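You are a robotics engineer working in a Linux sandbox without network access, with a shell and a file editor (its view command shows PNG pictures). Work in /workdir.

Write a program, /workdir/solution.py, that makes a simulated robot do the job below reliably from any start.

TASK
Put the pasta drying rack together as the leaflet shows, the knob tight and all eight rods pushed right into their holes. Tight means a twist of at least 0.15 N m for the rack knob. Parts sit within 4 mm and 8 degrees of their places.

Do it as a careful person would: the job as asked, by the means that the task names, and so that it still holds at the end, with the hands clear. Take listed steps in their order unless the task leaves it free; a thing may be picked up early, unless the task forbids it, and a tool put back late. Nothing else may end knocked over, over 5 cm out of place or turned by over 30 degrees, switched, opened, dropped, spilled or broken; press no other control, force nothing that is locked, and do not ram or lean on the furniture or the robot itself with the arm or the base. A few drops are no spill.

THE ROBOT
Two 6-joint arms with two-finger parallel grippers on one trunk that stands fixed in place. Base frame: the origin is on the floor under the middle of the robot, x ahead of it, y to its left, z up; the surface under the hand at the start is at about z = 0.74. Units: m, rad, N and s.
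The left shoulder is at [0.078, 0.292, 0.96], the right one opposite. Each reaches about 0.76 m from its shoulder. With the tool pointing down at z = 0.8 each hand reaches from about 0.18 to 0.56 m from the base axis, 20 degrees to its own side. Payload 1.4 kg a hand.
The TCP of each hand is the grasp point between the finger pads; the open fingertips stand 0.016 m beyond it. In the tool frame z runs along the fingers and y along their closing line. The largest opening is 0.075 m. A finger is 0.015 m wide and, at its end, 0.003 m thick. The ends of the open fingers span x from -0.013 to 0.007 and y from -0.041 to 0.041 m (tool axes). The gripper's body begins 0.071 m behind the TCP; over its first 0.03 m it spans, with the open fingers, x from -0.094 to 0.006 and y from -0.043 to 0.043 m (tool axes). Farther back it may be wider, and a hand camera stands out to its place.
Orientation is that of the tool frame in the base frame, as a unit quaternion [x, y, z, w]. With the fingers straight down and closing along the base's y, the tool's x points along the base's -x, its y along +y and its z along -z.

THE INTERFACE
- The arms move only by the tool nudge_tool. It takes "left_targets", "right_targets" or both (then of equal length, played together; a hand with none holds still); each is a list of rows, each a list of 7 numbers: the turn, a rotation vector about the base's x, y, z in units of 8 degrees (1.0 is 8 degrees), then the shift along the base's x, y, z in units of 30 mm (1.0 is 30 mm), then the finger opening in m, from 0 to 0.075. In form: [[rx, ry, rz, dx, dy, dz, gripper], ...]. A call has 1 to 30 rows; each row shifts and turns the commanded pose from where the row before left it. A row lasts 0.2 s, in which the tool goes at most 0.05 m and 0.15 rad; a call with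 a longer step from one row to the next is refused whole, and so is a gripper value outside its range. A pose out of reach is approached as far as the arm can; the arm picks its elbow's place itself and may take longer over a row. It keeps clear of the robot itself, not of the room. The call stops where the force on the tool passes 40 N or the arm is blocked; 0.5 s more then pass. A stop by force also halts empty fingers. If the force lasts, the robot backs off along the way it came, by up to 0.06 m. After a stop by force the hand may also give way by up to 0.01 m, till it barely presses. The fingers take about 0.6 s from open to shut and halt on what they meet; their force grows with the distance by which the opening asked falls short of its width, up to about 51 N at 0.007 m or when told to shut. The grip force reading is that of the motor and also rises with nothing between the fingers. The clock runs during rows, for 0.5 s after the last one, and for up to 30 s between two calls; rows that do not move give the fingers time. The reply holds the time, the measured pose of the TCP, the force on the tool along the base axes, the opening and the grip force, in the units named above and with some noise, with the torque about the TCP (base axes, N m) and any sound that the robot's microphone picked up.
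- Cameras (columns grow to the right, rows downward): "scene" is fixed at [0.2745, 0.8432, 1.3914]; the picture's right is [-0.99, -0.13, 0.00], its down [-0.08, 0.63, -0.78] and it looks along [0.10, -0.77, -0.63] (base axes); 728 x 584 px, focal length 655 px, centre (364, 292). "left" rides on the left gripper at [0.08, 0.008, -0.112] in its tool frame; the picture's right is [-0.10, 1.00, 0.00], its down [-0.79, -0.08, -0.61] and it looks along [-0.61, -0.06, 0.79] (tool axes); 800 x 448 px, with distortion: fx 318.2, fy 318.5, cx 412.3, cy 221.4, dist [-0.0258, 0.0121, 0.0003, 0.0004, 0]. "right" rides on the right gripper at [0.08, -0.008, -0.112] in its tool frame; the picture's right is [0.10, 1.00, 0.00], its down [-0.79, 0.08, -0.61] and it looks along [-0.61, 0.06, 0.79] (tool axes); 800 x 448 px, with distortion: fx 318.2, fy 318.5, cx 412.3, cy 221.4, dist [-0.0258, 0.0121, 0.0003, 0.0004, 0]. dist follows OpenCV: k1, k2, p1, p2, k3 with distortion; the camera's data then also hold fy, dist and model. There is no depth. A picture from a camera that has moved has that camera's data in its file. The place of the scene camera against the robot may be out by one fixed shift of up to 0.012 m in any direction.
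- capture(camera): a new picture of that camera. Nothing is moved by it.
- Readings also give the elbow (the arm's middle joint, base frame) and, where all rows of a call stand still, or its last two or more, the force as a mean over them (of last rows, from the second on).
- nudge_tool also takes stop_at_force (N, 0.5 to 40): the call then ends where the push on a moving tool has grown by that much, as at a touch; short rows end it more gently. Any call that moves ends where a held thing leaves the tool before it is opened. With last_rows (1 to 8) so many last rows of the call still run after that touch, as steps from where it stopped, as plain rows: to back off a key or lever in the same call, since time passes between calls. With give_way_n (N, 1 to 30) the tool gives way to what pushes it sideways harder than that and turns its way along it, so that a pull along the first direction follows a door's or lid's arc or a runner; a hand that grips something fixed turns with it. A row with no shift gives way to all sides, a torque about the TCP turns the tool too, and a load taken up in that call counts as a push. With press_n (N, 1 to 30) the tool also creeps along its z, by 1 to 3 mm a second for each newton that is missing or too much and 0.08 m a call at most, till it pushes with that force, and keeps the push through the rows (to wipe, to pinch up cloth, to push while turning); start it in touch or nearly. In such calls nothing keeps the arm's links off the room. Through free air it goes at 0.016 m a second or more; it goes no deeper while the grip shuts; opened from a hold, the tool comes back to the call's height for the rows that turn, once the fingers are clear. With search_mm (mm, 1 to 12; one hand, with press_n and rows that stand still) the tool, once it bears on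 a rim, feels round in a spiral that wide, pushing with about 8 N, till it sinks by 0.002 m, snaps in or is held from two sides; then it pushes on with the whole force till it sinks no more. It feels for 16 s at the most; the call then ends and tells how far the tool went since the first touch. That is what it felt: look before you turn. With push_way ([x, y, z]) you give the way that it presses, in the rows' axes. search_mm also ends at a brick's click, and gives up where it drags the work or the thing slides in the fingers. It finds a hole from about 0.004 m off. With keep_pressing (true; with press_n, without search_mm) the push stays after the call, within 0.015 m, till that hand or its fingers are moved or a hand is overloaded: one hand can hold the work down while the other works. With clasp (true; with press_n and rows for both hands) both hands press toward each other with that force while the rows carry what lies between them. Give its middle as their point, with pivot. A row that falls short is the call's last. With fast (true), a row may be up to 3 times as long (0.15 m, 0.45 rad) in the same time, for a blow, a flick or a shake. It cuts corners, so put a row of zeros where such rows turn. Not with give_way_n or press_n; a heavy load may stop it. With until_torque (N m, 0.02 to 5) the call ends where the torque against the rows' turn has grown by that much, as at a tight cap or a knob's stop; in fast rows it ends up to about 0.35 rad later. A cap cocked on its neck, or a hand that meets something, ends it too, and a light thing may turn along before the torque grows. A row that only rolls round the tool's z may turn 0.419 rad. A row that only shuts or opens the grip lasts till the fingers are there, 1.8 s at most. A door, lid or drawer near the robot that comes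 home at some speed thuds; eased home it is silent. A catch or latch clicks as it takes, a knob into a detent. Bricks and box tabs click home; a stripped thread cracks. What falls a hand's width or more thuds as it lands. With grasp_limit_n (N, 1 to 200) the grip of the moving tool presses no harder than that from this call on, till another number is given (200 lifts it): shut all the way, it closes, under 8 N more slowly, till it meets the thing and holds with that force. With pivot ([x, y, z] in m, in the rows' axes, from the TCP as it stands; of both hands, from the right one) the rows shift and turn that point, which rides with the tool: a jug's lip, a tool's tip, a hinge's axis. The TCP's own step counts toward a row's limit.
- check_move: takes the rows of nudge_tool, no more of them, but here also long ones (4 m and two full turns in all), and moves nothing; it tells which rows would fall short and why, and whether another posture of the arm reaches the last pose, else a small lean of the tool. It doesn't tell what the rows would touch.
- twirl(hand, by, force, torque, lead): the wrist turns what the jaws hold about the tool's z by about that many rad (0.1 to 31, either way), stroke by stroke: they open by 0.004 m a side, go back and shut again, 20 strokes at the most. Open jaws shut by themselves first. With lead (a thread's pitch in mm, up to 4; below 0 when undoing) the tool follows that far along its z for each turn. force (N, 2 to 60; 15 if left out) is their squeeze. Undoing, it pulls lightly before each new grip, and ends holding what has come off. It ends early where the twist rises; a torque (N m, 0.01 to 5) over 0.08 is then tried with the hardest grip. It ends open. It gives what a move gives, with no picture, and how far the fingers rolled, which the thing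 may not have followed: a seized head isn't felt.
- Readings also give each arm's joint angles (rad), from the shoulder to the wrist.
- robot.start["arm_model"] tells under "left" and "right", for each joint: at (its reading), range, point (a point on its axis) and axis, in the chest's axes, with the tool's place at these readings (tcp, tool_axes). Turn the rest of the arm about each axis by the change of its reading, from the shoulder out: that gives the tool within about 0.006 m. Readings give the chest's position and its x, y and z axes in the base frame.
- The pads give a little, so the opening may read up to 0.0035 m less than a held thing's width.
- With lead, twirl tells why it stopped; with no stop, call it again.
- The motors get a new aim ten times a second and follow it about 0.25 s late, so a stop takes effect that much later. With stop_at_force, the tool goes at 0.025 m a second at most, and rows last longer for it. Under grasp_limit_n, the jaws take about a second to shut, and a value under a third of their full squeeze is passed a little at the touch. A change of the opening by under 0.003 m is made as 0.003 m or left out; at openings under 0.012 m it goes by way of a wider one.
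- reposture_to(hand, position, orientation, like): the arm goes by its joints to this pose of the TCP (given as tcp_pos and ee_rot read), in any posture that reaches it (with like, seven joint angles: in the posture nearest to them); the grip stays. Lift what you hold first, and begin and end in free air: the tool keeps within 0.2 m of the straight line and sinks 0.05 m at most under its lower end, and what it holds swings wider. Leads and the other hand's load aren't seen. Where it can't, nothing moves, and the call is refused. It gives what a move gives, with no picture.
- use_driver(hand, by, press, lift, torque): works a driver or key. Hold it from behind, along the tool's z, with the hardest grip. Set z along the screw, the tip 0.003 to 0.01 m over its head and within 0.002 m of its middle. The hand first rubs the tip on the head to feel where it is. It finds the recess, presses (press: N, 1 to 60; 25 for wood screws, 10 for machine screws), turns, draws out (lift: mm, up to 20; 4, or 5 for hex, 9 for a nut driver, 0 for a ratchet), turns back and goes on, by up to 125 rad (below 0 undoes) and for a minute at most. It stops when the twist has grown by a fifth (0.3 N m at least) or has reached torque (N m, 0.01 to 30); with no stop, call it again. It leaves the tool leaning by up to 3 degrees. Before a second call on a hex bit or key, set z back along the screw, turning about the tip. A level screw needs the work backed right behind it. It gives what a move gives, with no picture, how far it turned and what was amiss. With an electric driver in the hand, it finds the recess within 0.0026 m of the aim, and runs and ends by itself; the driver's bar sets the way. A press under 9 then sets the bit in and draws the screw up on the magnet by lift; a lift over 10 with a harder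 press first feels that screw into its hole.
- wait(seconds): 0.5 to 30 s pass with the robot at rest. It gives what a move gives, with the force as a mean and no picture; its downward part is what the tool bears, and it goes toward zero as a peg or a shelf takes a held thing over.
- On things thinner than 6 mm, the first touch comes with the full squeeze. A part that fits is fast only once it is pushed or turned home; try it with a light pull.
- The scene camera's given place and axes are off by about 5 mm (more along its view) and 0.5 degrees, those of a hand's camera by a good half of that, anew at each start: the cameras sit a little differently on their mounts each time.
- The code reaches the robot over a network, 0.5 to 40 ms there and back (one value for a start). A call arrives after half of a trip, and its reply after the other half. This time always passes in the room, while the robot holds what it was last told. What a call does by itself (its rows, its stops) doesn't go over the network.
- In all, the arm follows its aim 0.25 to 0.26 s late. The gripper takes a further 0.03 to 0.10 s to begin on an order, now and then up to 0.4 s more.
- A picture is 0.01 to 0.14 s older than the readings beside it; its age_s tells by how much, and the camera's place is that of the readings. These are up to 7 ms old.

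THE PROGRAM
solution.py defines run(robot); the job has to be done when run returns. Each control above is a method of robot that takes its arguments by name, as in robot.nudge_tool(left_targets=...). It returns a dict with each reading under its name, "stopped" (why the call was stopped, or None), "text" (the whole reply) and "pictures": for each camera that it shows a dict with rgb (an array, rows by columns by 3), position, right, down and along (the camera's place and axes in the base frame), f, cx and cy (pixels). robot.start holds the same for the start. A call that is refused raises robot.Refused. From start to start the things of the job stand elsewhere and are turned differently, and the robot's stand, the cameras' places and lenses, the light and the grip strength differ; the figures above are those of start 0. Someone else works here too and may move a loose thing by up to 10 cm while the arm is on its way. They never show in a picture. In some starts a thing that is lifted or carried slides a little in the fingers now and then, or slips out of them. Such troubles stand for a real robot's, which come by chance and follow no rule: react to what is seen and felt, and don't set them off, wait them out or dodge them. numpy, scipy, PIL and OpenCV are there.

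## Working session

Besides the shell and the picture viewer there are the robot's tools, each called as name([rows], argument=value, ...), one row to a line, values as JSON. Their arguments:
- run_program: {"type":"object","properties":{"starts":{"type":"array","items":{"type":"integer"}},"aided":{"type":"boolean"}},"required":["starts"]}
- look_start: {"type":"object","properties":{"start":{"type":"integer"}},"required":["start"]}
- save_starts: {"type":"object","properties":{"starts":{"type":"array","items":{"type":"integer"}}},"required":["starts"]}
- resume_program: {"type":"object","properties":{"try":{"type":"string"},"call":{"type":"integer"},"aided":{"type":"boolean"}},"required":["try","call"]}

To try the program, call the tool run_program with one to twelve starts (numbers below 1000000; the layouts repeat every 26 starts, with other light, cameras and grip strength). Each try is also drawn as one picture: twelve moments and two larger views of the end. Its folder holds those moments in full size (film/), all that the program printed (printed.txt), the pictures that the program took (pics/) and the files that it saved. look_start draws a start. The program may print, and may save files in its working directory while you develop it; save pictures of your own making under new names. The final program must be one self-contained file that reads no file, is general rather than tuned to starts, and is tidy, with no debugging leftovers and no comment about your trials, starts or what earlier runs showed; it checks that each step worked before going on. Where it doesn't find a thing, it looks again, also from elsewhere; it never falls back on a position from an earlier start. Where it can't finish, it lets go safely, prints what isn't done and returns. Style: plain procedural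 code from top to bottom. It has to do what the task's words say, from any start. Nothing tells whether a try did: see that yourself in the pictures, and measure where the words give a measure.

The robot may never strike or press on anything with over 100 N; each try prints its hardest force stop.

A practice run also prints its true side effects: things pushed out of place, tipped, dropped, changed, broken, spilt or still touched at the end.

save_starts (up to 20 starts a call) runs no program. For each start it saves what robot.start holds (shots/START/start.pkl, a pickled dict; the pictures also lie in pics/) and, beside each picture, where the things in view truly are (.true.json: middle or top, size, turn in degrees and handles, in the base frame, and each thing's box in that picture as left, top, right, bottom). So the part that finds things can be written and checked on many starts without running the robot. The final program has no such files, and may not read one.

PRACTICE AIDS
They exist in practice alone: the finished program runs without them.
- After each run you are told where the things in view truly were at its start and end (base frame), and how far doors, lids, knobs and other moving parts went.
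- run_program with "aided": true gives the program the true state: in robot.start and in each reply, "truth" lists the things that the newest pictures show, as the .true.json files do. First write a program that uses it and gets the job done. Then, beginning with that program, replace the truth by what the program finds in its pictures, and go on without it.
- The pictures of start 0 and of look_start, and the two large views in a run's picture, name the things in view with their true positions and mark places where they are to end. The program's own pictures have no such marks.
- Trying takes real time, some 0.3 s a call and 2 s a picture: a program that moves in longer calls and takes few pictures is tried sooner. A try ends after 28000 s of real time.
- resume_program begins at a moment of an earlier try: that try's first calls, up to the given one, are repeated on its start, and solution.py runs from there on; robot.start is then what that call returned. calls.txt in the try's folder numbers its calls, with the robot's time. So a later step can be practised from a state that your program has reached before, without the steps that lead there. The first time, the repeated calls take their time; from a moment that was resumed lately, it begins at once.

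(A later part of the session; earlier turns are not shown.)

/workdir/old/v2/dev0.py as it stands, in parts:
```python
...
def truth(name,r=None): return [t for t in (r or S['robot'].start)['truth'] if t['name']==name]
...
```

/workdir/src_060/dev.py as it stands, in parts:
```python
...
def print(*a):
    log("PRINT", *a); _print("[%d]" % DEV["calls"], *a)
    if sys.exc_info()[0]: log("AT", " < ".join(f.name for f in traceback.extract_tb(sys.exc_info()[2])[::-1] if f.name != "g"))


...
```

run_program(starts=[294,315,316,321,324,325,326,327,328,329,331,332], aided=true)

```text
start 294: the program ran to its end; ended at 980 s after 689 calls; force stops 0; side effects: none; picture: runs/060_start294/film.png
truly, at the start (base frame, m): lower foot bar middle [0.594, 0.026, 0.754], turned -166.0 degrees; upper foot bar middle [0.402, 0.05, 0.754], turned -98.0 degrees; rack post middle [0.503, 0.235, 0.753], turned -103.0 degrees; red hub middle [0.506, -0.154, 0.752], turned 35.0 degrees; white spacer middle [0.49, -0.067, 0.757], turned -55.0 degrees; green hub middle [0.628, -0.189, 0.752], turned -33.0 degrees; drying rod middle [0.41, 0.403, 0.759], turned -103.0 degrees; drying rod middle [0.451, 0.394, 0.759], turned -103.0 degrees; drying rod middle [0.493, 0.384, 0.759], turned -103.0 degrees; drying rod middle [0.534, 0.375, 0.759], turned -103.0 degrees; drying rod middle [0.377, -0.316, 0.759], turned -115.0 degrees; drying rod middle [0.415, -0.334, 0.759], turned -115.0 degrees; drying rod middle [0.453, -0.352, 0.759], turned -115.0 degrees; drying rod middle [0.491, -0.37, 0.759], turned -115.0 degrees; rack knob middle [0.634, -0.344, 0.756], turned 130.0 degrees; rod rest middle [0.434, -0.343, 0.75], turned -115.0 degrees
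truly, at the end (base frame, m): lower foot bar middle [0.411, 0.008, 0.754], turned -44.0 degrees; upper foot bar middle [0.411, 0.008, 0.754], turned 47.0 degrees; rack post middle [0.411, 0.008, 0.876], turned -44.0 degrees; red hub middle [0.411, 0.008, 0.93], turned 135.0 degrees; white spacer middle [0.411, 0.008, 0.959], turned 45.0 degrees; green hub middle [0.411, 0.008, 0.988], turned 1.0 degrees; drying rod middle [0.354, -0.05, 0.926], turned -135.0 degrees; drying rod middle [0.468, -0.049, 0.926], turned -45.0 degrees; drying rod middle [0.492, 0.008, 0.984], turned 0.0 degrees; drying rod middle [0.412, 0.088, 0.984], turned 90.0 degrees; drying rod middle [0.467, 0.066, 0.926], turned 46.0 degrees; drying rod middle [0.353, 0.064, 0.926], turned 136.0 degrees; drying rod middle [0.33, 0.008, 0.984], turned 180.0 degrees; drying rod middle [0.413, -0.073, 0.984], turned -88.0 degrees; rack knob middle [0.411, 0.008, 1.016], turned -114.0 degrees; rod rest middle [0.435, -0.343, 0.75], turned -115.0 degrees
[15] Setback: the upper foot bar is not where it was
[687] The rack is together, its knob tight and its eight rods home.

start 315: the program ran to its end; ended at 967 s after 654 calls; force stops 0; side effects: none; picture: runs/060_start315/film.png
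truly, at the start (base frame, m): lower foot bar middle [0.5, 0.038, 0.754], turned -6.0 degrees; upper foot bar middle [0.325, -0.072, 0.754], turned 82.0 degrees; rack post middle [0.536, 0.122, 0.753], turned -95.0 degrees; red hub middle [0.468, -0.213, 0.752], turned -93.0 degrees; white spacer middle [0.695, -0.236, 0.757], turned 167.0 degrees; green hub middle [0.613, -0.061, 0.752], turned -156.0 degrees; drying rod middle [0.39, 0.345, 0.759], turned -100.0 degrees; drying rod middle [0.431, 0.337, 0.759], turned -100.0 degrees; drying rod middle [0.473, 0.33, 0.759], turned -100.0 degrees; drying rod middle [0.515, 0.323, 0.759], turned -100.0 degrees; drying rod middle [0.434, -0.408, 0.759], turned -122.0 degrees; drying rod middle [0.47, -0.43, 0.759], turned -122.0 degrees; drying rod middle [0.506, -0.453, 0.759], turned -122.0 degrees; drying rod middle [0.542, -0.475, 0.759], turned -122.0 degrees; rack knob middle [0.538, -0.243, 0.756], turned -18.0 degrees; rod rest middle [0.488, -0.441, 0.75], turned -122.0 degrees
truly, at the end (base frame, m): lower foot bar middle [0.447, -0.004, 0.754], turned 46.0 degrees; upper foot bar middle [0.447, -0.004, 0.754], turned 137.0 degrees; rack post middle [0.447, -0.004, 0.876], turned -45.0 degrees; red hub middle [0.447, -0.004, 0.93], turned 45.0 degrees; white spacer middle [0.447, -0.004, 0.959], turned -45.0 degrees; green hub middle [0.447, -0.004, 0.988], turned -90.0 degrees; drying rod middle [0.389, -0.061, 0.926], turned -136.0 degrees; drying rod middle [0.504, -0.061, 0.926], turned -45.0 degrees; drying rod middle [0.528, -0.004, 0.984], turned 1.0 degrees; drying rod middle [0.446, 0.076, 0.984], turned 90.0 degrees; drying rod middle [0.503, 0.054, 0.926], turned 45.0 degrees; drying rod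 middle [0.39, 0.053, 0.926], turned 135.0 degrees; drying rod middle [0.366, -0.005, 0.984], turned -180.0 degrees; drying rod middle [0.447, -0.085, 0.984], turned -90.0 degrees; rack knob middle [0.447, -0.004, 1.016], turned 57.0 degrees; rod rest middle [0.447, 0.334, 0.75], turned -100.0 degrees
[652] The rack is together, its knob tight and its eight rods home.

start 316: the program ran to its end; ended at 1012 s after 676 calls; force stops 0; side effects: none; picture: runs/060_start316/film.png
truly, at the start (base frame, m): lower foot bar middle [0.507, -0.07, 0.754], turned -83.0 degrees; upper foot bar middle [0.367, -0.021, 0.754], turned -91.0 degrees; rack post middle [0.456, 0.168, 0.753], turned -76.0 degrees; red hub middle [0.494, -0.268, 0.752], turned -145.0 degrees; white spacer middle [0.692, -0.365, 0.757], turned 123.0 degrees; green hub middle [0.616, 0.0, 0.752], turned 20.0 degrees; drying rod middle [0.446, 0.339, 0.759], turned -101.0 degrees; drying rod middle [0.487, 0.331, 0.759], turned -101.0 degrees; drying rod middle [0.529, 0.322, 0.759], turned -101.0 degrees; drying rod middle [0.57, 0.314, 0.759], turned -101.0 degrees; drying rod middle [0.367, -0.448, 0.759], turned -81.0 degrees; drying rod middle [0.408, -0.441, 0.759], turned -81.0 degrees; drying rod middle [0.45, -0.434, 0.759], turned -81.0 degrees; drying rod middle [0.492, -0.428, 0.759], turned -81.0 degrees; rack knob middle [0.579, -0.146, 0.756], turned 156.0 degrees; rod rest middle [0.429, -0.438, 0.75], turned -81.0 degrees
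truly, at the end (base frame, m): lower foot bar middle [0.427, 0.006, 0.754], turned -43.0 degrees; upper foot bar middle [0.427, 0.007, 0.754], turned -132.0 degrees; rack post middle [0.427, 0.007, 0.876], turned -43.0 degrees; red hub middle [0.426, 0.007, 0.93], turned -43.0 degrees; white spacer middle [0.427, 0.006, 0.959], turned -133.0 degrees; green hub middle [0.426, 0.007, 0.988], turned -178.0 degrees; drying rod middle [0.371, -0.052, 0.926], turned -133.0 degrees; drying rod middle [0.485, -0.049, 0.926], turned -43.0 degrees; drying rod middle [0.508, 0.01, 0.984], turned 3.0 degrees; drying rod middle [0.425, 0.088, 0.984], turned 91.0 degrees; drying rod middle [0.482, 0.066, 0.926], turned -133.0 degrees; drying rod middle [0.367, 0.062, 0.926], turned -42.0 degrees; drying rod middle [0.346, 0.006, 0.984], turned 1.0 degrees; drying rod middle [0.429, -0.074, 0.984], turned 92.0 degrees; rack knob middle [0.427, 0.007, 1.016], turned -136.0 degrees; rod rest middle [0.43, -0.437, 0.75], turned -81.0 degrees
[425] Setback: the drying rod 3 is not where it was
[674] The rack is together, its knob tight and its eight rods home.

start 321: the program ran to its end; ended at 1059 s after 702 calls; force stops 0; side effects: none; picture: runs/060_start321/film.png
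truly, at the start (base frame, m): lower foot bar middle [0.37, -0.069, 0.754], turned 95.0 degrees; upper foot bar middle [0.5, -0.058, 0.754], turned -81.0 degrees; rack post middle [0.462, 0.11, 0.753], turned -91.0 degrees; red hub middle [0.395, -0.318, 0.752], turned -85.0 degrees; white spacer middle [0.703, -0.057, 0.757], turned 160.0 degrees; green hub middle [0.626, -0.214, 0.752], turned -157.0 degrees; drying rod middle [0.468, 0.246, 0.759], turned -70.0 degrees; drying rod middle [0.507, 0.26, 0.759], turned -70.0 degrees; drying rod middle [0.548, 0.274, 0.759], turned -70.0 degrees; drying rod middle [0.587, 0.288, 0.759], turned -70.0 degrees; drying rod middle [0.409, -0.513, 0.759], turned -56.0 degrees; drying rod middle [0.444, -0.489, 0.759], turned -56.0 degrees; drying rod middle [0.48, -0.465, 0.759], turned -56.0 degrees; drying rod middle [0.514, -0.442, 0.759], turned -56.0 degrees; rack knob middle [0.644, -0.321, 0.756], turned 136.0 degrees; rod rest middle [0.527, 0.267, 0.75], turned -70.0 degrees
truly, at the end (base frame, m): lower foot bar middle [0.409, -0.006, 0.754], turned 137.0 degrees; upper foot bar middle [0.409, -0.006, 0.754], turned -133.0 degrees; rack post middle [0.409, -0.006, 0.876], turned -45.0 degrees; red hub middle [0.409, -0.006, 0.93], turned 46.0 degrees; white spacer middle [0.409, -0.006, 0.959], turned -45.0 degrees; green hub middle [0.409, -0.006, 0.988], turned -90.0 degrees; drying rod middle [0.353, -0.065, 0.926], turned 46.0 degrees; drying rod middle [0.468, -0.062, 0.926], turned 136.0 degrees; drying rod middle [0.49, -0.007, 0.984], turned 179.0 degrees; drying rod middle [0.41, 0.074, 0.984], turned -90.0 degrees; drying rod middle [0.466, 0.052, 0.926], turned -134.0 degrees; drying rod middle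 [0.35, 0.05, 0.926], turned -43.0 degrees; drying rod middle [0.328, -0.007, 0.984], turned 1.0 degrees; drying rod middle [0.41, -0.087, 0.984], turned 91.0 degrees; rack knob middle [0.409, -0.006, 1.016], turned -173.0 degrees; rod rest middle [0.461, -0.477, 0.75], turned -56.0 degrees
[700] The rack is together, its knob tight and its eight rods home.

start 324: the program ran to its end; ended at 960 s after 640 calls; force stops 0; side effects: none; picture: runs/060_start324/film.png
truly, at the start (base frame, m): lower foot bar middle [0.48, -0.113, 0.754], turned -98.0 degrees; upper foot bar middle [0.599, -0.006, 0.754], turned 72.0 degrees; rack post middle [0.418, 0.157, 0.753], turned -91.0 degrees; red hub middle [0.33, 0.02, 0.752], turned 40.0 degrees; white spacer middle [0.304, -0.168, 0.757], turned -70.0 degrees; green hub middle [0.39, -0.281, 0.752], turned -7.0 degrees; drying rod middle [0.341, 0.278, 0.759], turned -87.0 degrees; drying rod middle [0.383, 0.28, 0.759], turned -87.0 degrees; drying rod middle [0.425, 0.282, 0.759], turned -87.0 degrees; drying rod middle [0.467, 0.285, 0.759], turned -87.0 degrees; drying rod middle [0.325, -0.412, 0.759], turned -119.0 degrees; drying rod middle [0.361, -0.433, 0.759], turned -119.0 degrees; drying rod middle [0.399, -0.454, 0.759], turned -119.0 degrees; drying rod middle [0.435, -0.475, 0.759], turned -119.0 degrees; rack knob middle [0.609, -0.242, 0.756], turned 164.0 degrees; rod rest middle [0.38, -0.443, 0.75], turned -119.0 degrees
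truly, at the end (base frame, m): lower foot bar middle [0.424, 0.003, 0.754], turned -44.0 degrees; upper foot bar middle [0.424, 0.003, 0.754], turned 47.0 degrees; rack post middle [0.424, 0.003, 0.876], turned -45.0 degrees; red hub middle [0.424, 0.003, 0.93], turned 46.0 degrees; white spacer middle [0.425, 0.003, 0.959], turned 45.0 degrees; green hub middle [0.425, 0.003, 0.988], turned 90.0 degrees; drying rod middle [0.367, -0.054, 0.926], turned 45.0 degrees; drying rod middle [0.482, -0.054, 0.926], turned 135.0 degrees; drying rod middle [0.506, 0.003, 0.984], turned -180.0 degrees; drying rod middle [0.425, 0.084, 0.984], turned -90.0 degrees; drying rod middle [0.366, 0.059, 0.926], turned 136.0 degrees; drying rod middle [0.481, 0.061, 0.926], turned 46.0 degrees; drying rod middle [0.344, 0.002, 0.984], turned -180.0 degrees; drying rod middle [0.426, -0.078, 0.984], turned -90.0 degrees; rack knob middle [0.424, 0.003, 1.016], turned -122.0 degrees; rod rest middle [0.378, -0.443, 0.75], turned -119.0 degrees
[638] The rack is together, its knob tight and its eight rods home.

start 325: the program ran to its end; ended at 1046 s after 707 calls; force stops 0; side effects: none; picture: runs/060_start325/film.png
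truly, at the start (base frame, m): lower foot bar middle [0.579, 0.06, 0.754], turned -106.0 degrees; upper foot bar middle [0.436, 0.053, 0.754], turned -97.0 degrees; rack post middle [0.576, 0.31, 0.753], turned -93.0 degrees; red hub middle [0.498, -0.159, 0.752], turned -91.0 degrees; white spacer middle [0.719, 0.118, 0.757], turned -144.0 degrees; green hub middle [0.699, -0.118, 0.752], turned 96.0 degrees; drying rod middle [0.453, 0.454, 0.759], turned -95.0 degrees; drying rod middle [0.495, 0.45, 0.759], turned -95.0 degrees; drying rod middle [0.538, 0.446, 0.759], turned -95.0 degrees; drying rod middle [0.58, 0.443, 0.759], turned -95.0 degrees; drying rod middle [0.426, -0.282, 0.759], turned -90.0 degrees; drying rod middle [0.468, -0.282, 0.759], turned -90.0 degrees; drying rod middle [0.511, -0.282, 0.759], turned -90.0 degrees; drying rod middle [0.553, -0.282, 0.759], turned -90.0 degrees; rack knob middle [0.692, 0.039, 0.756], turned -5.0 degrees; rod rest middle [0.489, -0.282, 0.75], turned -90.0 degrees
truly, at the end (base frame, m): lower foot bar middle [0.476, 0.019, 0.754], turned -47.0 degrees; upper foot bar middle [0.476, 0.019, 0.754], turned 43.0 degrees; rack post middle [0.476, 0.019, 0.876], turned -47.0 degrees; red hub middle [0.476, 0.019, 0.93], turned 42.0 degrees; white spacer middle [0.476, 0.019, 0.959], turned -48.0 degrees; green hub middle [0.476, 0.019, 0.988], turned -179.0 degrees; drying rod middle [0.53, -0.042, 0.926], turned -49.0 degrees; drying rod middle [0.416, -0.035, 0.926], turned -138.0 degrees; drying rod middle [0.557, 0.021, 0.984], turned 1.0 degrees; drying rod middle [0.474, 0.1, 0.984], turned 91.0 degrees; drying rod middle [0.422, 0.079, 0.926], turned 132.0 degrees; drying rod middle [0.536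, 0.074, 0.926], turned 43.0 degrees; drying rod middle [0.395, 0.017, 0.984], turned -178.0 degrees; drying rod middle [0.478, -0.062, 0.984], turned -88.0 degrees; rack knob middle [0.476, 0.019, 1.016], turned 49.0 degrees; rod rest middle [0.52, 0.447, 0.75], turned -94.0 degrees
[21] Setback: a move was stopped: stopped in row 4 (left hand): the held thing left the tool; the commanded pose is now the measured one
[401] Setback: the rack has not turned as it should
[705] The rack is together, its knob tight and its eight rods home.

start 326: the program ran to its end; ended at 950 s after 635 calls; force stops 0; side effects: none; picture: runs/060_start326/film.png
truly, at the start (base frame, m): lower foot bar middle [0.572, -0.025, 0.754], turned 42.0 degrees; upper foot bar middle [0.298, -0.006, 0.754], turned -90.0 degrees; rack post middle [0.416, 0.242, 0.753], turned -86.0 degrees; red hub middle [0.405, -0.008, 0.752], turned 150.0 degrees; white spacer middle [0.415, -0.086, 0.757], turned -160.0 degrees; green hub middle [0.406, 0.153, 0.752], turned -173.0 degrees; drying rod middle [0.37, 0.373, 0.759], turned -79.0 degrees; drying rod middle [0.411, 0.381, 0.759], turned -79.0 degrees; drying rod middle [0.453, 0.389, 0.759], turned -79.0 degrees; drying rod middle [0.494, 0.396, 0.759], turned -79.0 degrees; drying rod middle [0.366, -0.321, 0.759], turned -113.0 degrees; drying rod middle [0.405, -0.337, 0.759], turned -113.0 degrees; drying rod middle [0.444, -0.354, 0.759], turned -113.0 degrees; drying rod middle [0.483, -0.37, 0.759], turned -113.0 degrees; rack knob middle [0.585, -0.177, 0.756], turned -104.0 degrees; rod rest middle [0.432, 0.385, 0.75], turned -79.0 degrees
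truly, at the end (base frame, m): lower foot bar middle [0.431, 0.013, 0.754], turned 137.0 degrees; upper foot bar middle [0.431, 0.013, 0.754], turned 48.0 degrees; rack post middle [0.431, 0.013, 0.876], turned -44.0 degrees; red hub middle [0.43, 0.013, 0.93], turned -134.0 degrees; white spacer middle [0.43, 0.014, 0.959], turned -134.0 degrees; green hub middle [0.43, 0.013, 0.988], turned -89.0 degrees; drying rod middle [0.487, -0.044, 0.926], turned -45.0 degrees; drying rod middle [0.373, -0.044, 0.926], turned -135.0 degrees; drying rod middle [0.511, 0.013, 0.984], turned -1.0 degrees; drying rod middle [0.431, 0.094, 0.984], turned 90.0 degrees; drying rod middle [0.487, 0.071, 0.926], turned 45.0 degrees; drying rod middle [0.373, 0.071, 0.926], turned 135.0 degrees; drying rod middle [0.349, 0.014, 0.984], turned 179.0 degrees; drying rod middle [0.43, -0.068, 0.984], turned -90.0 degrees; rack knob middle [0.431, 0.013, 1.016], turned -27.0 degrees; rod rest middle [0.422, -0.345, 0.75], turned -114.0 degrees
[30] Setback: the lower foot bar is not where it was
[633] The rack is together, its knob tight and its eight rods home.

start 327: the program ran to its end; ended at 1028 s after 711 calls; force stops 0; side effects: none; picture: runs/060_start327/film.png
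truly, at the start (base frame, m): lower foot bar middle [0.605, 0.135, 0.754], turned 91.0 degrees; upper foot bar middle [0.439, 0.11, 0.754], turned 89.0 degrees; rack post middle [0.529, 0.311, 0.753], turned -90.0 degrees; red hub middle [0.61, -0.177, 0.752], turned -115.0 degrees; white spacer middle [0.691, 0.167, 0.757], turned 135.0 degrees; green hub middle [0.53, -0.039, 0.752], turned -70.0 degrees; drying rod middle [0.421, 0.469, 0.759], turned -112.0 degrees; drying rod middle [0.46, 0.454, 0.759], turned -112.0 degrees; drying rod middle [0.5, 0.438, 0.759], turned -112.0 degrees; drying rod middle [0.539, 0.422, 0.759], turned -112.0 degrees; drying rod middle [0.374, -0.213, 0.759], turned -113.0 degrees; drying rod middle [0.413, -0.229, 0.759], turned -113.0 degrees; drying rod middle [0.452, -0.246, 0.759], turned -113.0 degrees; drying rod middle [0.491, -0.262, 0.759], turned -113.0 degrees; rack knob middle [0.723, -0.114, 0.756], turned 63.0 degrees; rod rest middle [0.432, -0.237, 0.75], turned -113.0 degrees
truly, at the end (base frame, m): lower foot bar middle [0.422, 0.017, 0.754], turned -43.0 degrees; upper foot bar middle [0.422, 0.017, 0.754], turned -132.0 degrees; rack post middle [0.422, 0.017, 0.876], turned -43.0 degrees; red hub middle [0.422, 0.017, 0.93], turned -44.0 degrees; white spacer middle [0.422, 0.017, 0.959], turned -134.0 degrees; green hub middle [0.422, 0.017, 0.988], turned -89.0 degrees; drying rod middle [0.365, -0.04, 0.926], turned -135.0 degrees; drying rod middle [0.479, -0.041, 0.926], turned -46.0 degrees; drying rod middle [0.503, 0.019, 0.984], turned 1.0 degrees; drying rod middle [0.421, 0.098, 0.984], turned 91.0 degrees; drying rod middle [0.48, 0.075, 0.926], turned 45.0 degrees; drying rod middle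 [0.364, 0.074, 0.926], turned 135.0 degrees; drying rod middle [0.34, 0.015, 0.984], turned -178.0 degrees; drying rod middle [0.423, -0.064, 0.984], turned -89.0 degrees; rack knob middle [0.422, 0.017, 1.016], turned 140.0 degrees; rod rest middle [0.48, 0.446, 0.75], turned -112.0 degrees
[709] The rack is together, its knob tight and its eight rods home.

start 328: the program ran to its end; ended at 392 s after 225 calls; force stops 0; side effects: none; picture: runs/060_start328/film.png
truly, at the start (base frame, m): lower foot bar middle [0.593, 0.043, 0.754], turned 102.0 degrees; upper foot bar middle [0.485, 0.029, 0.754], turned -77.0 degrees; rack post middle [0.412, 0.236, 0.753], turned -85.0 degrees; red hub middle [0.36, -0.18, 0.752], turned 100.0 degrees; white spacer middle [0.516, -0.193, 0.757], turned 5.0 degrees; green hub middle [0.654, -0.308, 0.752], turned -74.0 degrees; drying rod middle [0.384, 0.341, 0.759], turned -56.0 degrees; drying rod middle [0.419, 0.365, 0.759], turned -56.0 degrees; drying rod middle [0.454, 0.389, 0.759], turned -56.0 degrees; drying rod middle [0.489, 0.412, 0.759], turned -56.0 degrees; drying rod middle [0.346, -0.379, 0.759], turned -73.0 degrees; drying rod middle [0.386, -0.366, 0.759], turned -73.0 degrees; drying rod middle [0.427, -0.354, 0.759], turned -73.0 degrees; drying rod middle [0.468, -0.342, 0.759], turned -73.0 degrees; rack knob middle [0.516, -0.129, 0.756], turned -74.0 degrees; rod rest middle [0.407, -0.36, 0.75], turned -73.0 degrees
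truly, at the end (base frame, m): lower foot bar middle [0.415, 0.005, 0.754], turned -135.0 degrees; upper foot bar middle [0.36, 0.122, 0.76], turned -1.0 degrees; rack post middle [0.412, 0.236, 0.753], turned -85.0 degrees; red hub middle [0.36, -0.18, 0.752], turned 100.0 degrees; white spacer middle [0.516, -0.193, 0.757], turned 5.0 degrees; green hub middle [0.654, -0.308, 0.752], turned -74.0 degrees; drying rod middle [0.384, 0.341, 0.759], turned -56.0 degrees; drying rod middle [0.419, 0.365, 0.759], turned -56.0 degrees; drying rod middle [0.454, 0.389, 0.759], turned -56.0 degrees; drying rod middle [0.489, 0.412, 0.759], turned -56.0 degrees; drying rod middle [0.346, -0.379, 0.759], turned -73.0 degrees; drying rod middle [0.386, -0.366, 0.759], turned -73.0 degrees; drying rod middle [0.427, -0.354, 0.759], turned -73.0 degrees; drying rod middle [0.468, -0.342, 0.759], turned -73.0 degrees; rack knob middle [0.516, -0.129, 0.756], turned -74.0 degrees; rod rest middle [0.407, -0.36, 0.75], turned -73.0 degrees
[57] Setback: a move was stopped: stopped in row 6 (left hand): the held thing left the tool; the commanded pose is now the measured one
[70] Setback: a move was stopped: stopped in row 6 (left hand): the held thing left the tool; the commanded pose is now the measured one
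[120] Setback: not found: upper foot bar
[171] Setback: not found: upper foot bar
[222] Setback: not found: upper foot bar

start 329: the program ran to its end; ended at 308 s after 223 calls; force stops 0; side effects: none; picture: runs/060_start329/film.png
truly, at the start (base frame, m): lower foot bar middle [0.443, -0.143, 0.754], turned -164.0 degrees; upper foot bar middle [0.276, -0.059, 0.754], turned 91.0 degrees; rack post middle [0.461, 0.118, 0.753], turned -80.0 degrees; red hub middle [0.335, -0.281, 0.752], turned -11.0 degrees; white spacer middle [0.592, -0.363, 0.757], turned -1.0 degrees; green hub middle [0.402, -0.029, 0.752], turned -64.0 degrees; drying rod middle [0.424, 0.301, 0.759], turned -104.0 degrees; drying rod middle [0.465, 0.291, 0.759], turned -104.0 degrees; drying rod middle [0.506, 0.28, 0.759], turned -104.0 degrees; drying rod middle [0.547, 0.27, 0.759], turned -104.0 degrees; drying rod middle [0.355, -0.426, 0.759], turned -105.0 degrees; drying rod middle [0.396, -0.437, 0.759], turned -105.0 degrees; drying rod middle [0.437, -0.448, 0.759], turned -105.0 degrees; drying rod middle [0.477, -0.46, 0.759], turned -105.0 degrees; rack knob middle [0.563, -0.25, 0.756], turned 68.0 degrees; rod rest middle [0.416, -0.443, 0.75], turned -105.0 degrees
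truly, at the end (base frame, m): lower foot bar middle [0.471, -0.011, 0.754], turned -132.0 degrees; upper foot bar middle [0.471, -0.011, 0.754], turned 138.0 degrees; rack post middle [0.471, -0.011, 0.876], turned -132.0 degrees; red hub middle [0.472, -0.011, 0.93], turned -42.0 degrees; white spacer middle [0.471, -0.011, 0.959], turned 47.0 degrees; green hub middle [0.565, -0.008, 0.752], turned -50.0 degrees; drying rod middle [0.424, 0.301, 0.759], turned -104.0 degrees; drying rod middle [0.465, 0.291, 0.759], turned -104.0 degrees; drying rod middle [0.506, 0.28, 0.759], turned -104.0 degrees; drying rod middle [0.547, 0.27, 0.759], turned -104.0 degrees; drying rod middle [0.355, -0.426, 0.759], turned -105.0 degrees; drying rod middle [0.396, -0.437, 0.759], turned -105.0 degrees; drying rod middle [0.437, -0.448, 0.759], turned -105.0 degrees; drying rod middle [0.477, -0.46, 0.759], turned -105.0 degrees; rack knob middle [0.563, -0.25, 0.756], turned 68.0 degrees; leaflet middle [0.782, -0.081, 0.873], turned -84.0 degrees
[23] Setback: a move was stopped: stopped in row 4 (right hand): the held thing left the tool; the commanded pose is now the measured one
[208] Setback: no hand can get at the green hub
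[211] Setback: no hand can get at the green hub
[214] Setback: no hand can get at the green hub
[217] Setback: no hand can get at the green hub
[220] Setback: no hand can get at the green hub

start 331: the program ran to its end; ended at 1041 s after 684 calls; force stops 0; side effects: none; picture: runs/060_start331/film.png
truly, at the start (base frame, m): lower foot bar middle [0.549, -0.093, 0.754], turned 81.0 degrees; upper foot bar middle [0.451, -0.161, 0.754], turned 88.0 degrees; rack post middle [0.581, 0.138, 0.753], turned -86.0 degrees; red hub middle [0.618, -0.286, 0.752], turned 136.0 degrees; white spacer middle [0.786, -0.263, 0.757], turned 11.0 degrees; green hub middle [0.738, -0.4, 0.752], turned 8.0 degrees; drying rod middle [0.418, 0.249, 0.759], turned -73.0 degrees; drying rod middle [0.458, 0.261, 0.759], turned -73.0 degrees; drying rod middle [0.499, 0.273, 0.759], turned -73.0 degrees; drying rod middle [0.54, 0.286, 0.759], turned -73.0 degrees; drying rod middle [0.439, -0.48, 0.759], turned -75.0 degrees; drying rod middle [0.48, -0.469, 0.759], turned -75.0 degrees; drying rod middle [0.521, -0.458, 0.759], turned -75.0 degrees; drying rod middle [0.561, -0.447, 0.759], turned -75.0 degrees; rack knob middle [0.656, -0.127, 0.756], turned 34.0 degrees; rod rest middle [0.479, 0.267, 0.75], turned -73.0 degrees
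truly, at the end (base frame, m): lower foot bar middle [0.427, 0.019, 0.754], turned 137.0 degrees; upper foot bar middle [0.427, 0.019, 0.754], turned 47.0 degrees; rack post middle [0.427, 0.019, 0.876], turned -44.0 degrees; red hub middle [0.427, 0.019, 0.93], turned -44.0 degrees; white spacer middle [0.426, 0.019, 0.959], turned -44.0 degrees; green hub middle [0.426, 0.019, 0.988], turned 91.0 degrees; drying rod middle [0.37, -0.039, 0.926], turned 46.0 degrees; drying rod middle [0.484, -0.038, 0.926], turned 136.0 degrees; drying rod middle [0.508, 0.02, 0.984], turned 180.0 degrees; drying rod middle [0.426, 0.1, 0.985], turned -90.0 degrees; drying rod middle [0.483, 0.078, 0.926], turned -134.0 degrees; drying rod middle [0.369, 0.076, 0.926], turned -45.0 degrees; drying rod middle [0.345, 0.017, 0.984], turned 1.0 degrees; drying rod middle [0.429, -0.062, 0.984], turned 92.0 degrees; rack knob middle [0.427, 0.019, 1.016], turned 101.0 degrees; rod rest middle [0.504, -0.463, 0.75], turned -75.0 degrees
[682] The rack is together, its knob tight and its eight rods home.

start 332: the program ran to its end; ended at 1011 s after 685 calls; force stops 0; side effects: none; picture: runs/060_start332/film.png
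truly, at the start (base frame, m): lower foot bar middle [0.665, -0.015, 0.754], turned 112.0 degrees; upper foot bar middle [0.462, 0.018, 0.754], turned -27.0 degrees; rack post middle [0.478, 0.21, 0.753], turned -93.0 degrees; red hub middle [0.39, -0.151, 0.752], turned 152.0 degrees; white spacer middle [0.328, -0.239, 0.757], turned -63.0 degrees; green hub middle [0.541, -0.134, 0.752], turned 30.0 degrees; drying rod middle [0.423, 0.378, 0.759], turned -115.0 degrees; drying rod middle [0.461, 0.36, 0.759], turned -115.0 degrees; drying rod middle [0.5, 0.341, 0.759], turned -115.0 degrees; drying rod middle [0.538, 0.323, 0.759], turned -115.0 degrees; drying rod middle [0.438, -0.272, 0.759], turned -127.0 degrees; drying rod middle [0.472, -0.298, 0.759], turned -127.0 degrees; drying rod middle [0.506, -0.324, 0.759], turned -127.0 degrees; drying rod middle [0.539, -0.349, 0.759], turned -127.0 degrees; rack knob middle [0.691, -0.218, 0.756], turned 159.0 degrees; rod rest middle [0.489, -0.311, 0.75], turned -127.0 degrees
truly, at the end (base frame, m): lower foot bar middle [0.429, 0.017, 0.754], turned -45.0 degrees; upper foot bar middle [0.429, 0.017, 0.754], turned 45.0 degrees; rack post middle [0.429, 0.017, 0.876], turned -44.0 degrees; red hub middle [0.429, 0.017, 0.93], turned -135.0 degrees; white spacer middle [0.429, 0.017, 0.959], turned 46.0 degrees; green hub middle [0.429, 0.017, 0.988], turned 92.0 degrees; drying rod middle [0.371, -0.04, 0.926], turned -136.0 degrees; drying rod middle [0.485, -0.041, 0.926], turned -46.0 degrees; drying rod middle [0.51, 0.02, 0.984], turned 2.0 degrees; drying rod middle [0.426, 0.098, 0.984], turned 92.0 degrees; drying rod middle [0.486, 0.074, 0.926], turned 44.0 degrees; drying rod middle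 [0.372, 0.074, 0.926], turned 135.0 degrees; drying rod middle [0.348, 0.014, 0.984], turned -178.0 degrees; drying rod middle [0.434, -0.064, 0.984], turned -86.0 degrees; rack knob middle [0.429, 0.017, 1.016], turned -104.0 degrees; rod rest middle [0.481, 0.35, 0.75], turned -115.0 degrees
[683] The rack is together, its knob tight and its eight rods home.
```

```bash
cd /workdir/runs; awk -F'[][ ]' '$2>=44 && $2<=80' 060_start328/log.txt | cut -c1-200; python3 - <<'E'
import json
for run,n in (('060_start328','upper foot bar'),('060_start329','green hub')):
  last=None
  for l in open('/workdir/runs/%s/truth.jsonl'%run):
    c,t=json.loads(l)
    for x in t:
        if x['name']==n:
            k=(tuple(x['centre']),x.get('yaw'))
            if k!=last: print(c,x['centre'],x.get('yaw'),x.get('size'),{a:b for a,b in x.items() if a not in('name','centre','yaw','size','box')})
            last=k
E
awk -F'[][ ]' '$2>=8 && $2<=75' 060_start329/log.txt | grep -v "  move\|  see" | cut -c1-200
```

```text
[44 71s|168]   grip left 59.6
[46 73s|173]   see left LO 0.96/1.9 RE 0.90/0.3 KN 0.99/0.4 SP 0.95/0.2 | 
[46 73s|173] JOIN_RACK LO
[46 73s|173] STEP
[47 73s|175]   see scene LO 0.86/0.5 UP 0.97/0.1 PO 0.96/0.1 RE 0.77/0.1 SP 0.97/0.1 GR 0.96/0.1 KN 0.96/0.1 r1 0.85/0.1 r2 0.80/0.1 r3 0.75/0.1 r4 0.84/0.1 r5 0.93/0.1 r6 0.90/0.1 r7 0.90/0.1 | 
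[47 73s|176]   see scene  | 
[47 73s|177]   seated ('UP', np.False_, [159.9, -0.1, 53.9])
[47 73s|177] PICK UP 
[47 73s|177] TAKE_HOLD left UP [-42.    0.    6.6] [  0. 159.   0.]
[49 76s|182]   see left UP 0.97/0.5 PO 0.88/0.8 LO 0.90/1.3 r4 0.83/0.9 | 
[53 82s|188]   grip left 39.6
[55 83s|193]   see left UP 0.94/0.7 PO 0.86/0.2 LO 0.95/0.3 r4 0.77/0.2 | 
[55 83s|193] STEP
[56 83s|196]   see scene LO 0.87/0.1 PO 0.96/0.1 SP 0.97/0.0 GR 0.96/0.1 KN 0.96/0.0 r1 0.87/0.1 r2 0.80/0.1 r3 0.74/0.1 r4 0.84/0.1 r5 0.92/0.0 r6 0.85/0.1 r7 0.90/0.1 r8 0.90/0.1 | 
[56 83s|196]   see scene  | 
[56 83s|196] FIT_ON UP
[57 86s|199] STOPPED nudge_tool stopped in row 6 (left hand): the held thing left the tool; the commanded pose is now the measured one
[57 86s|199] TEXT nudge_tool stopped in row 6 (left hand): the held thing left the tool; the commanded pose is now the measured one
[57 86s|199] PRINT Setback: a move was stopped: stopped in row 6 (left hand): the held thing left the tool; the commanded pose is now the measured one
[57 86s|199] AT follow < follow < travel < carry < fit_on < next_step < next_step < work
[57 86s|199] GET_CLEAR
[57 86s|199] FORGET UP
[58 86s|201]   see left LO 0.95/0.6 PO 0.91/0.5 RE 0.97/0.5 SP 0.91/0.7 GR 0.84/1.0 KN 0.97/0.6 r5 0.92/0.9 r6 0.91/1.0 r7 0.93/0.9 r8 0.96/0.9 | 
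[58 86s|202]   see left  | 
[58 86s|208]   enter UP [408.6 118.5 754. ] [ 0.   0.  17.2]
[58 86s|209]   see left UP 0.98/0.4 | 
[59 86s|213]   see right LO 0.90/5.6 RE 0.95/5.4 SP 0.91/5.7 GR 0.93/6.0 KN 0.97/5.6 r5 0.83/5.8 r6 0.81/5.9 r7 0.83/5.9 r8 0.85/5.8 | 
[59 86s|213]   see right  | 
[59 86s|213] STEP
[60 86s|215]   see scene LO 0.87/0.1 UP 0.98/0.1 PO 0.97/0.0 SP 0.97/0.0 GR 0.97/0.0 KN 0.96/0.0 r1 0.86/0.0 r2 0.80/0.0 r3 0.74/0.0 r4 0.84/0.0 | 
[60 86s|215]   see scene  | 
[60 86s|215]   seated ('UP', np.False_, [118.1, -0.1, 62.2])
[60 86s|215] PICK UP 
[60 86s|215] TAKE_HOLD left UP [-42.    0.    6.5] [  0. 166.   0.]
[62 91s|219]   see left UP 0.99/0.6 LO 0.94/0.7 PO 0.82/0.9 r4 0.63/0.8 | 
[66 97s|224]   grip left 39.6
[68 98s|228]   see left UP 0.97/0.4 LO 0.95/0.4 PO 0.84/0.7 r4 0.80/0.8 | 
[68 98s|228] STEP
[69 98s|230]   see scene LO 0.79/0.0 PO 0.96/0.0 SP 0.96/0.0 GR 0.97/0.0 KN 0.96/0.0 r1 0.86/0.1 r2 0.80/0.0 r3 0.75/0.1 r4 0.85/0.1 | 
[69 98s|230]   see scene  | 
[69 98s|230] FIT_ON UP
[70 101s|234] STOPPED nudge_tool stopped in row 6 (left hand): the held thing left the tool; the commanded pose is now the measured one
[70 101s|234] TEXT nudge_tool stopped in row 6 (left hand): the held thing left the tool; the commanded pose is now the measured one
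[70 101s|234] PRINT Setback: a move was stopped: stopped in row 6 (left hand): the held thing left the tool; the commanded pose is now the measured one
[70 101s|234] AT follow < follow < travel < carry < fit_on < next_step < next_step < work
[70 101s|234] GET_CLEAR
[70 101s|234] FORGET UP
[71 101s|237]   see left LO 0.95/0.5 PO 0.89/0.7 RE 0.96/0.9 SP 0.91/1.2 GR 0.87/1.6 KN 0.98/1.0 r4 0.61/0.8 r5 0.93/1.3 r6 0.93/1.3 r7 0.90/1.3 | 
[71 101s|238]   see left r4 0.62/0.0 | 
[72 101s|244]   see right LO 0.90/0.3 RE 0.96/0.2 SP 0.91/0.2 GR 0.93/0.2 KN 0.97/0.2 r5 0.84/0.2 r6 0.85/0.2 r7 0.84/0.2 r8 0.85/0.2 | 
[72 101s|244]   see right  | 
[72 101s|246] STEP
[73 101s|251]   see scene LO 0.83/0.0 PO 0.97/0.0 SP 0.97/0.0 GR 0.97/0.0 KN 0.96/0.0 r1 0.86/0.0 r2 0.80/0.0 r3 0.74/0.0 r4 0.85/0.1 | 
[73 101s|251]   see scene  | 
[75 109s|257]   see left LO 0.85/0.3 PO 0.91/0.0 RE 0.95/0.4 SP 0.90/0.4 GR 0.89/0.6 KN 0.97/0.4 r1 0.70/0.3 r2 0.73/0.2 r3 0.77/0.2 r4 0.83/0.2 r5 0.92/0.6 r6 0.91/0.6 r7 0.89/0.6 r8 0.93/0.6 | 
[75 109s|257]   see left  | 
[76 109s|261]   see scene LO 0.86/0.0 PO 0.96/0.1 RE 0.82/0.0 SP 0.97/0.0 GR 0.97/0.0 KN 0.96/0.0 r1 0.86/0.1 r2 0.74/0.1 r3 0.75/0.1 r4 0.75/0.1 r5 0.92/0.0 r6 0.84/0.0 | 
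[76 109s|262]   see scene  | 
[79 117s|274]   see right LO 0.93/0.5 PO 0.93/0.7 RE 0.96/0.3 SP 0.98/0.4 GR 0.86/0.4 KN 0.96/0.4 r1 0.55/0.9 r2 0.63/0.9 r3 0.63/0.8 r4 0.80/0.9 r5 0.85/0.3 r6 0.83/0.2 r7 0.84/0.2 r8 0.85/0.2 | 
[79 117s|274]   see right r1 0.54/0.0 | 
[80 117s|280]   see scene LO 0.82/0.0 PO 0.96/0.1 SP 0.97/0.0 GR 0.97/0.0 KN 0.96/0.0 r1 0.85/0.1 r2 0.80/0.1 r3 0.74/0.1 r4 0.85/0.1 r5 0.95/0.0 r6 0.88/0.0 r7 0.90/0.0 r8 0.90/0.0 | 
[80 117s|280]   see scene  | 
1 [0.485, 0.029, 0.754] -77.0 [0.24, 0.04, 0.028] {'tilt': 0, 'foot_top_z': [0.74, 0.768]}
21 [0.483, 0.03, 0.784] -77.0 [0.24, 0.04, 0.028] {'tilt': 1, 'foot_top_z': [0.769, 0.799]}
23 [0.378, 0.159, 0.79] 9.0 [0.24, 0.04, 0.028] {'tilt': 0, 'foot_top_z': [0.776, 0.805]}
28 [0.379, 0.162, 0.754] 9.0 [0.24, 0.04, 0.028] {'tilt': 0, 'foot_top_z': [0.74, 0.768]}
55 [0.38, 0.16, 0.789] 9.0 [0.24, 0.04, 0.028] {'tilt': 0, 'foot_top_z': [0.774, 0.803]}
58 [0.413, 0.123, 0.754] 18.0 [0.24, 0.04, 0.028] {'tilt': 0, 'foot_top_z': [0.74, 0.768]}
68 [0.414, 0.124, 0.788] 18.0 [0.24, 0.04, 0.028] {'tilt': 0, 'foot_top_z': [0.774, 0.803]}
71 [0.36, 0.122, 0.76] -1.0 [0.24, 0.04, 0.028] {'tilt': 90, 'foot_top_z': [0.74, 0.78]}
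1 [0.402, -0.029, 0.752] -64.0 [0.059, 0.059, 0.024] {'tilt': 0, 'foot_top_z': [0.74, 0.764]}
20 [0.402, -0.028, 0.786] -64.0 [0.059, 0.059, 0.024] {'tilt': 0, 'foot_top_z': [0.774, 0.798]}
22 [0.565, -0.007, 0.791] -50.0 [0.059, 0.059, 0.024] {'tilt': 1, 'foot_top_z': [0.779, 0.803]}
24 [0.565, -0.007, 0.752] -50.0 [0.059, 0.059, 0.024] {'tilt': 0, 'foot_top_z': [0.74, 0.764]}
28 [0.565, -0.008, 0.752] -50.0 [0.059, 0.059, 0.024] {'tilt': 0, 'foot_top_z': [0.74, 0.764]}
[11 24s|67]   choose_site [410. -20. 754.] [ 0.  0. 45.](np.float64(0.19200000000000003), np.float64(-0.5129151319922707), np.float64(0.36811395418988235))
[11 24s|67] STEP
[12 24s|71] MOVE_ASIDE GR
[12 24s|71] PICK GR 
[13 30s|75] TAKE_HOLD right GR [0. 0. 8.] [  0. 144.   0.]
[18 37s|90]   grip right 58.5
[20 38s|96] SET_DOWN GR [557.   -3.3 752. ] [ 0.   0.  40.1]
[23 42s|108] STOPPED nudge_tool stopped in row 4 (right hand): the held thing left the tool; the commanded pose is now the measured one
[23 42s|108] TEXT nudge_tool stopped in row 4 (right hand): the held thing left the tool; the commanded pose is now the measured one
[23 42s|108] PRINT Setback: a move was stopped: stopped in row 4 (right hand): the held thing left the tool; the commanded pose is now the measured one
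[23 42s|108] AT follow < follow < go_straight < set_down < move_to < move_aside < next_step < next_step < work
[23 42s|108] GET_CLEAR
[23 42s|108] FORGET GR
[24 42s|113]   enter GR [556.   -0.8 752. ] [ 0.   0.  39.9]
[25 42s|117] STEP
[26 42s|120] PICK LO 
[26 42s|120] TAKE_HOLD right LO [-42.    0.    6.5] [  0. 166.   0.]
[31 52s|129]   grip right 39.6
[33 53s|134] STEP
[34 53s|138] SET_DOWN LO [410. -20. 754.] [ 0.  0. 45.]
[39 59s|149]   grip right 59.7
[41 61s|154] JOIN_RACK LO
[41 61s|154] STEP
[42 61s|159]   seated ('UP', np.False_, [145.0, -0.0, 44.1])
[42 61s|159] PICK UP 
[43 65s|163] TAKE_HOLD left UP [-42.    0.    6.6] [  0. 159.   0.]
[48 73s|174]   grip left 39.6
[50 75s|178] STEP
[51 75s|182]   relocate_rack (np.True_, 3, '[465.4  -5.6 754. ] [ 0.  -0.  47.6]')
[51 75s|182] FIT_ON UP
[66 92s|222]   grip left 59.7
[69 94s|228]   seated ('UP', np.True_, [0.4, -0.0, 0.4])
[69 94s|228] JOIN_RACK UP
[69 94s|228] STEP
[70 94s|230]   seated ('PO', np.False_, [129.2, -122.8, 95.4])
[70 94s|231] PICK PO 
[71 98s|234] TAKE_HOLD left PO [ -7.   0. -12.] [ 0. 85.  0.]
```

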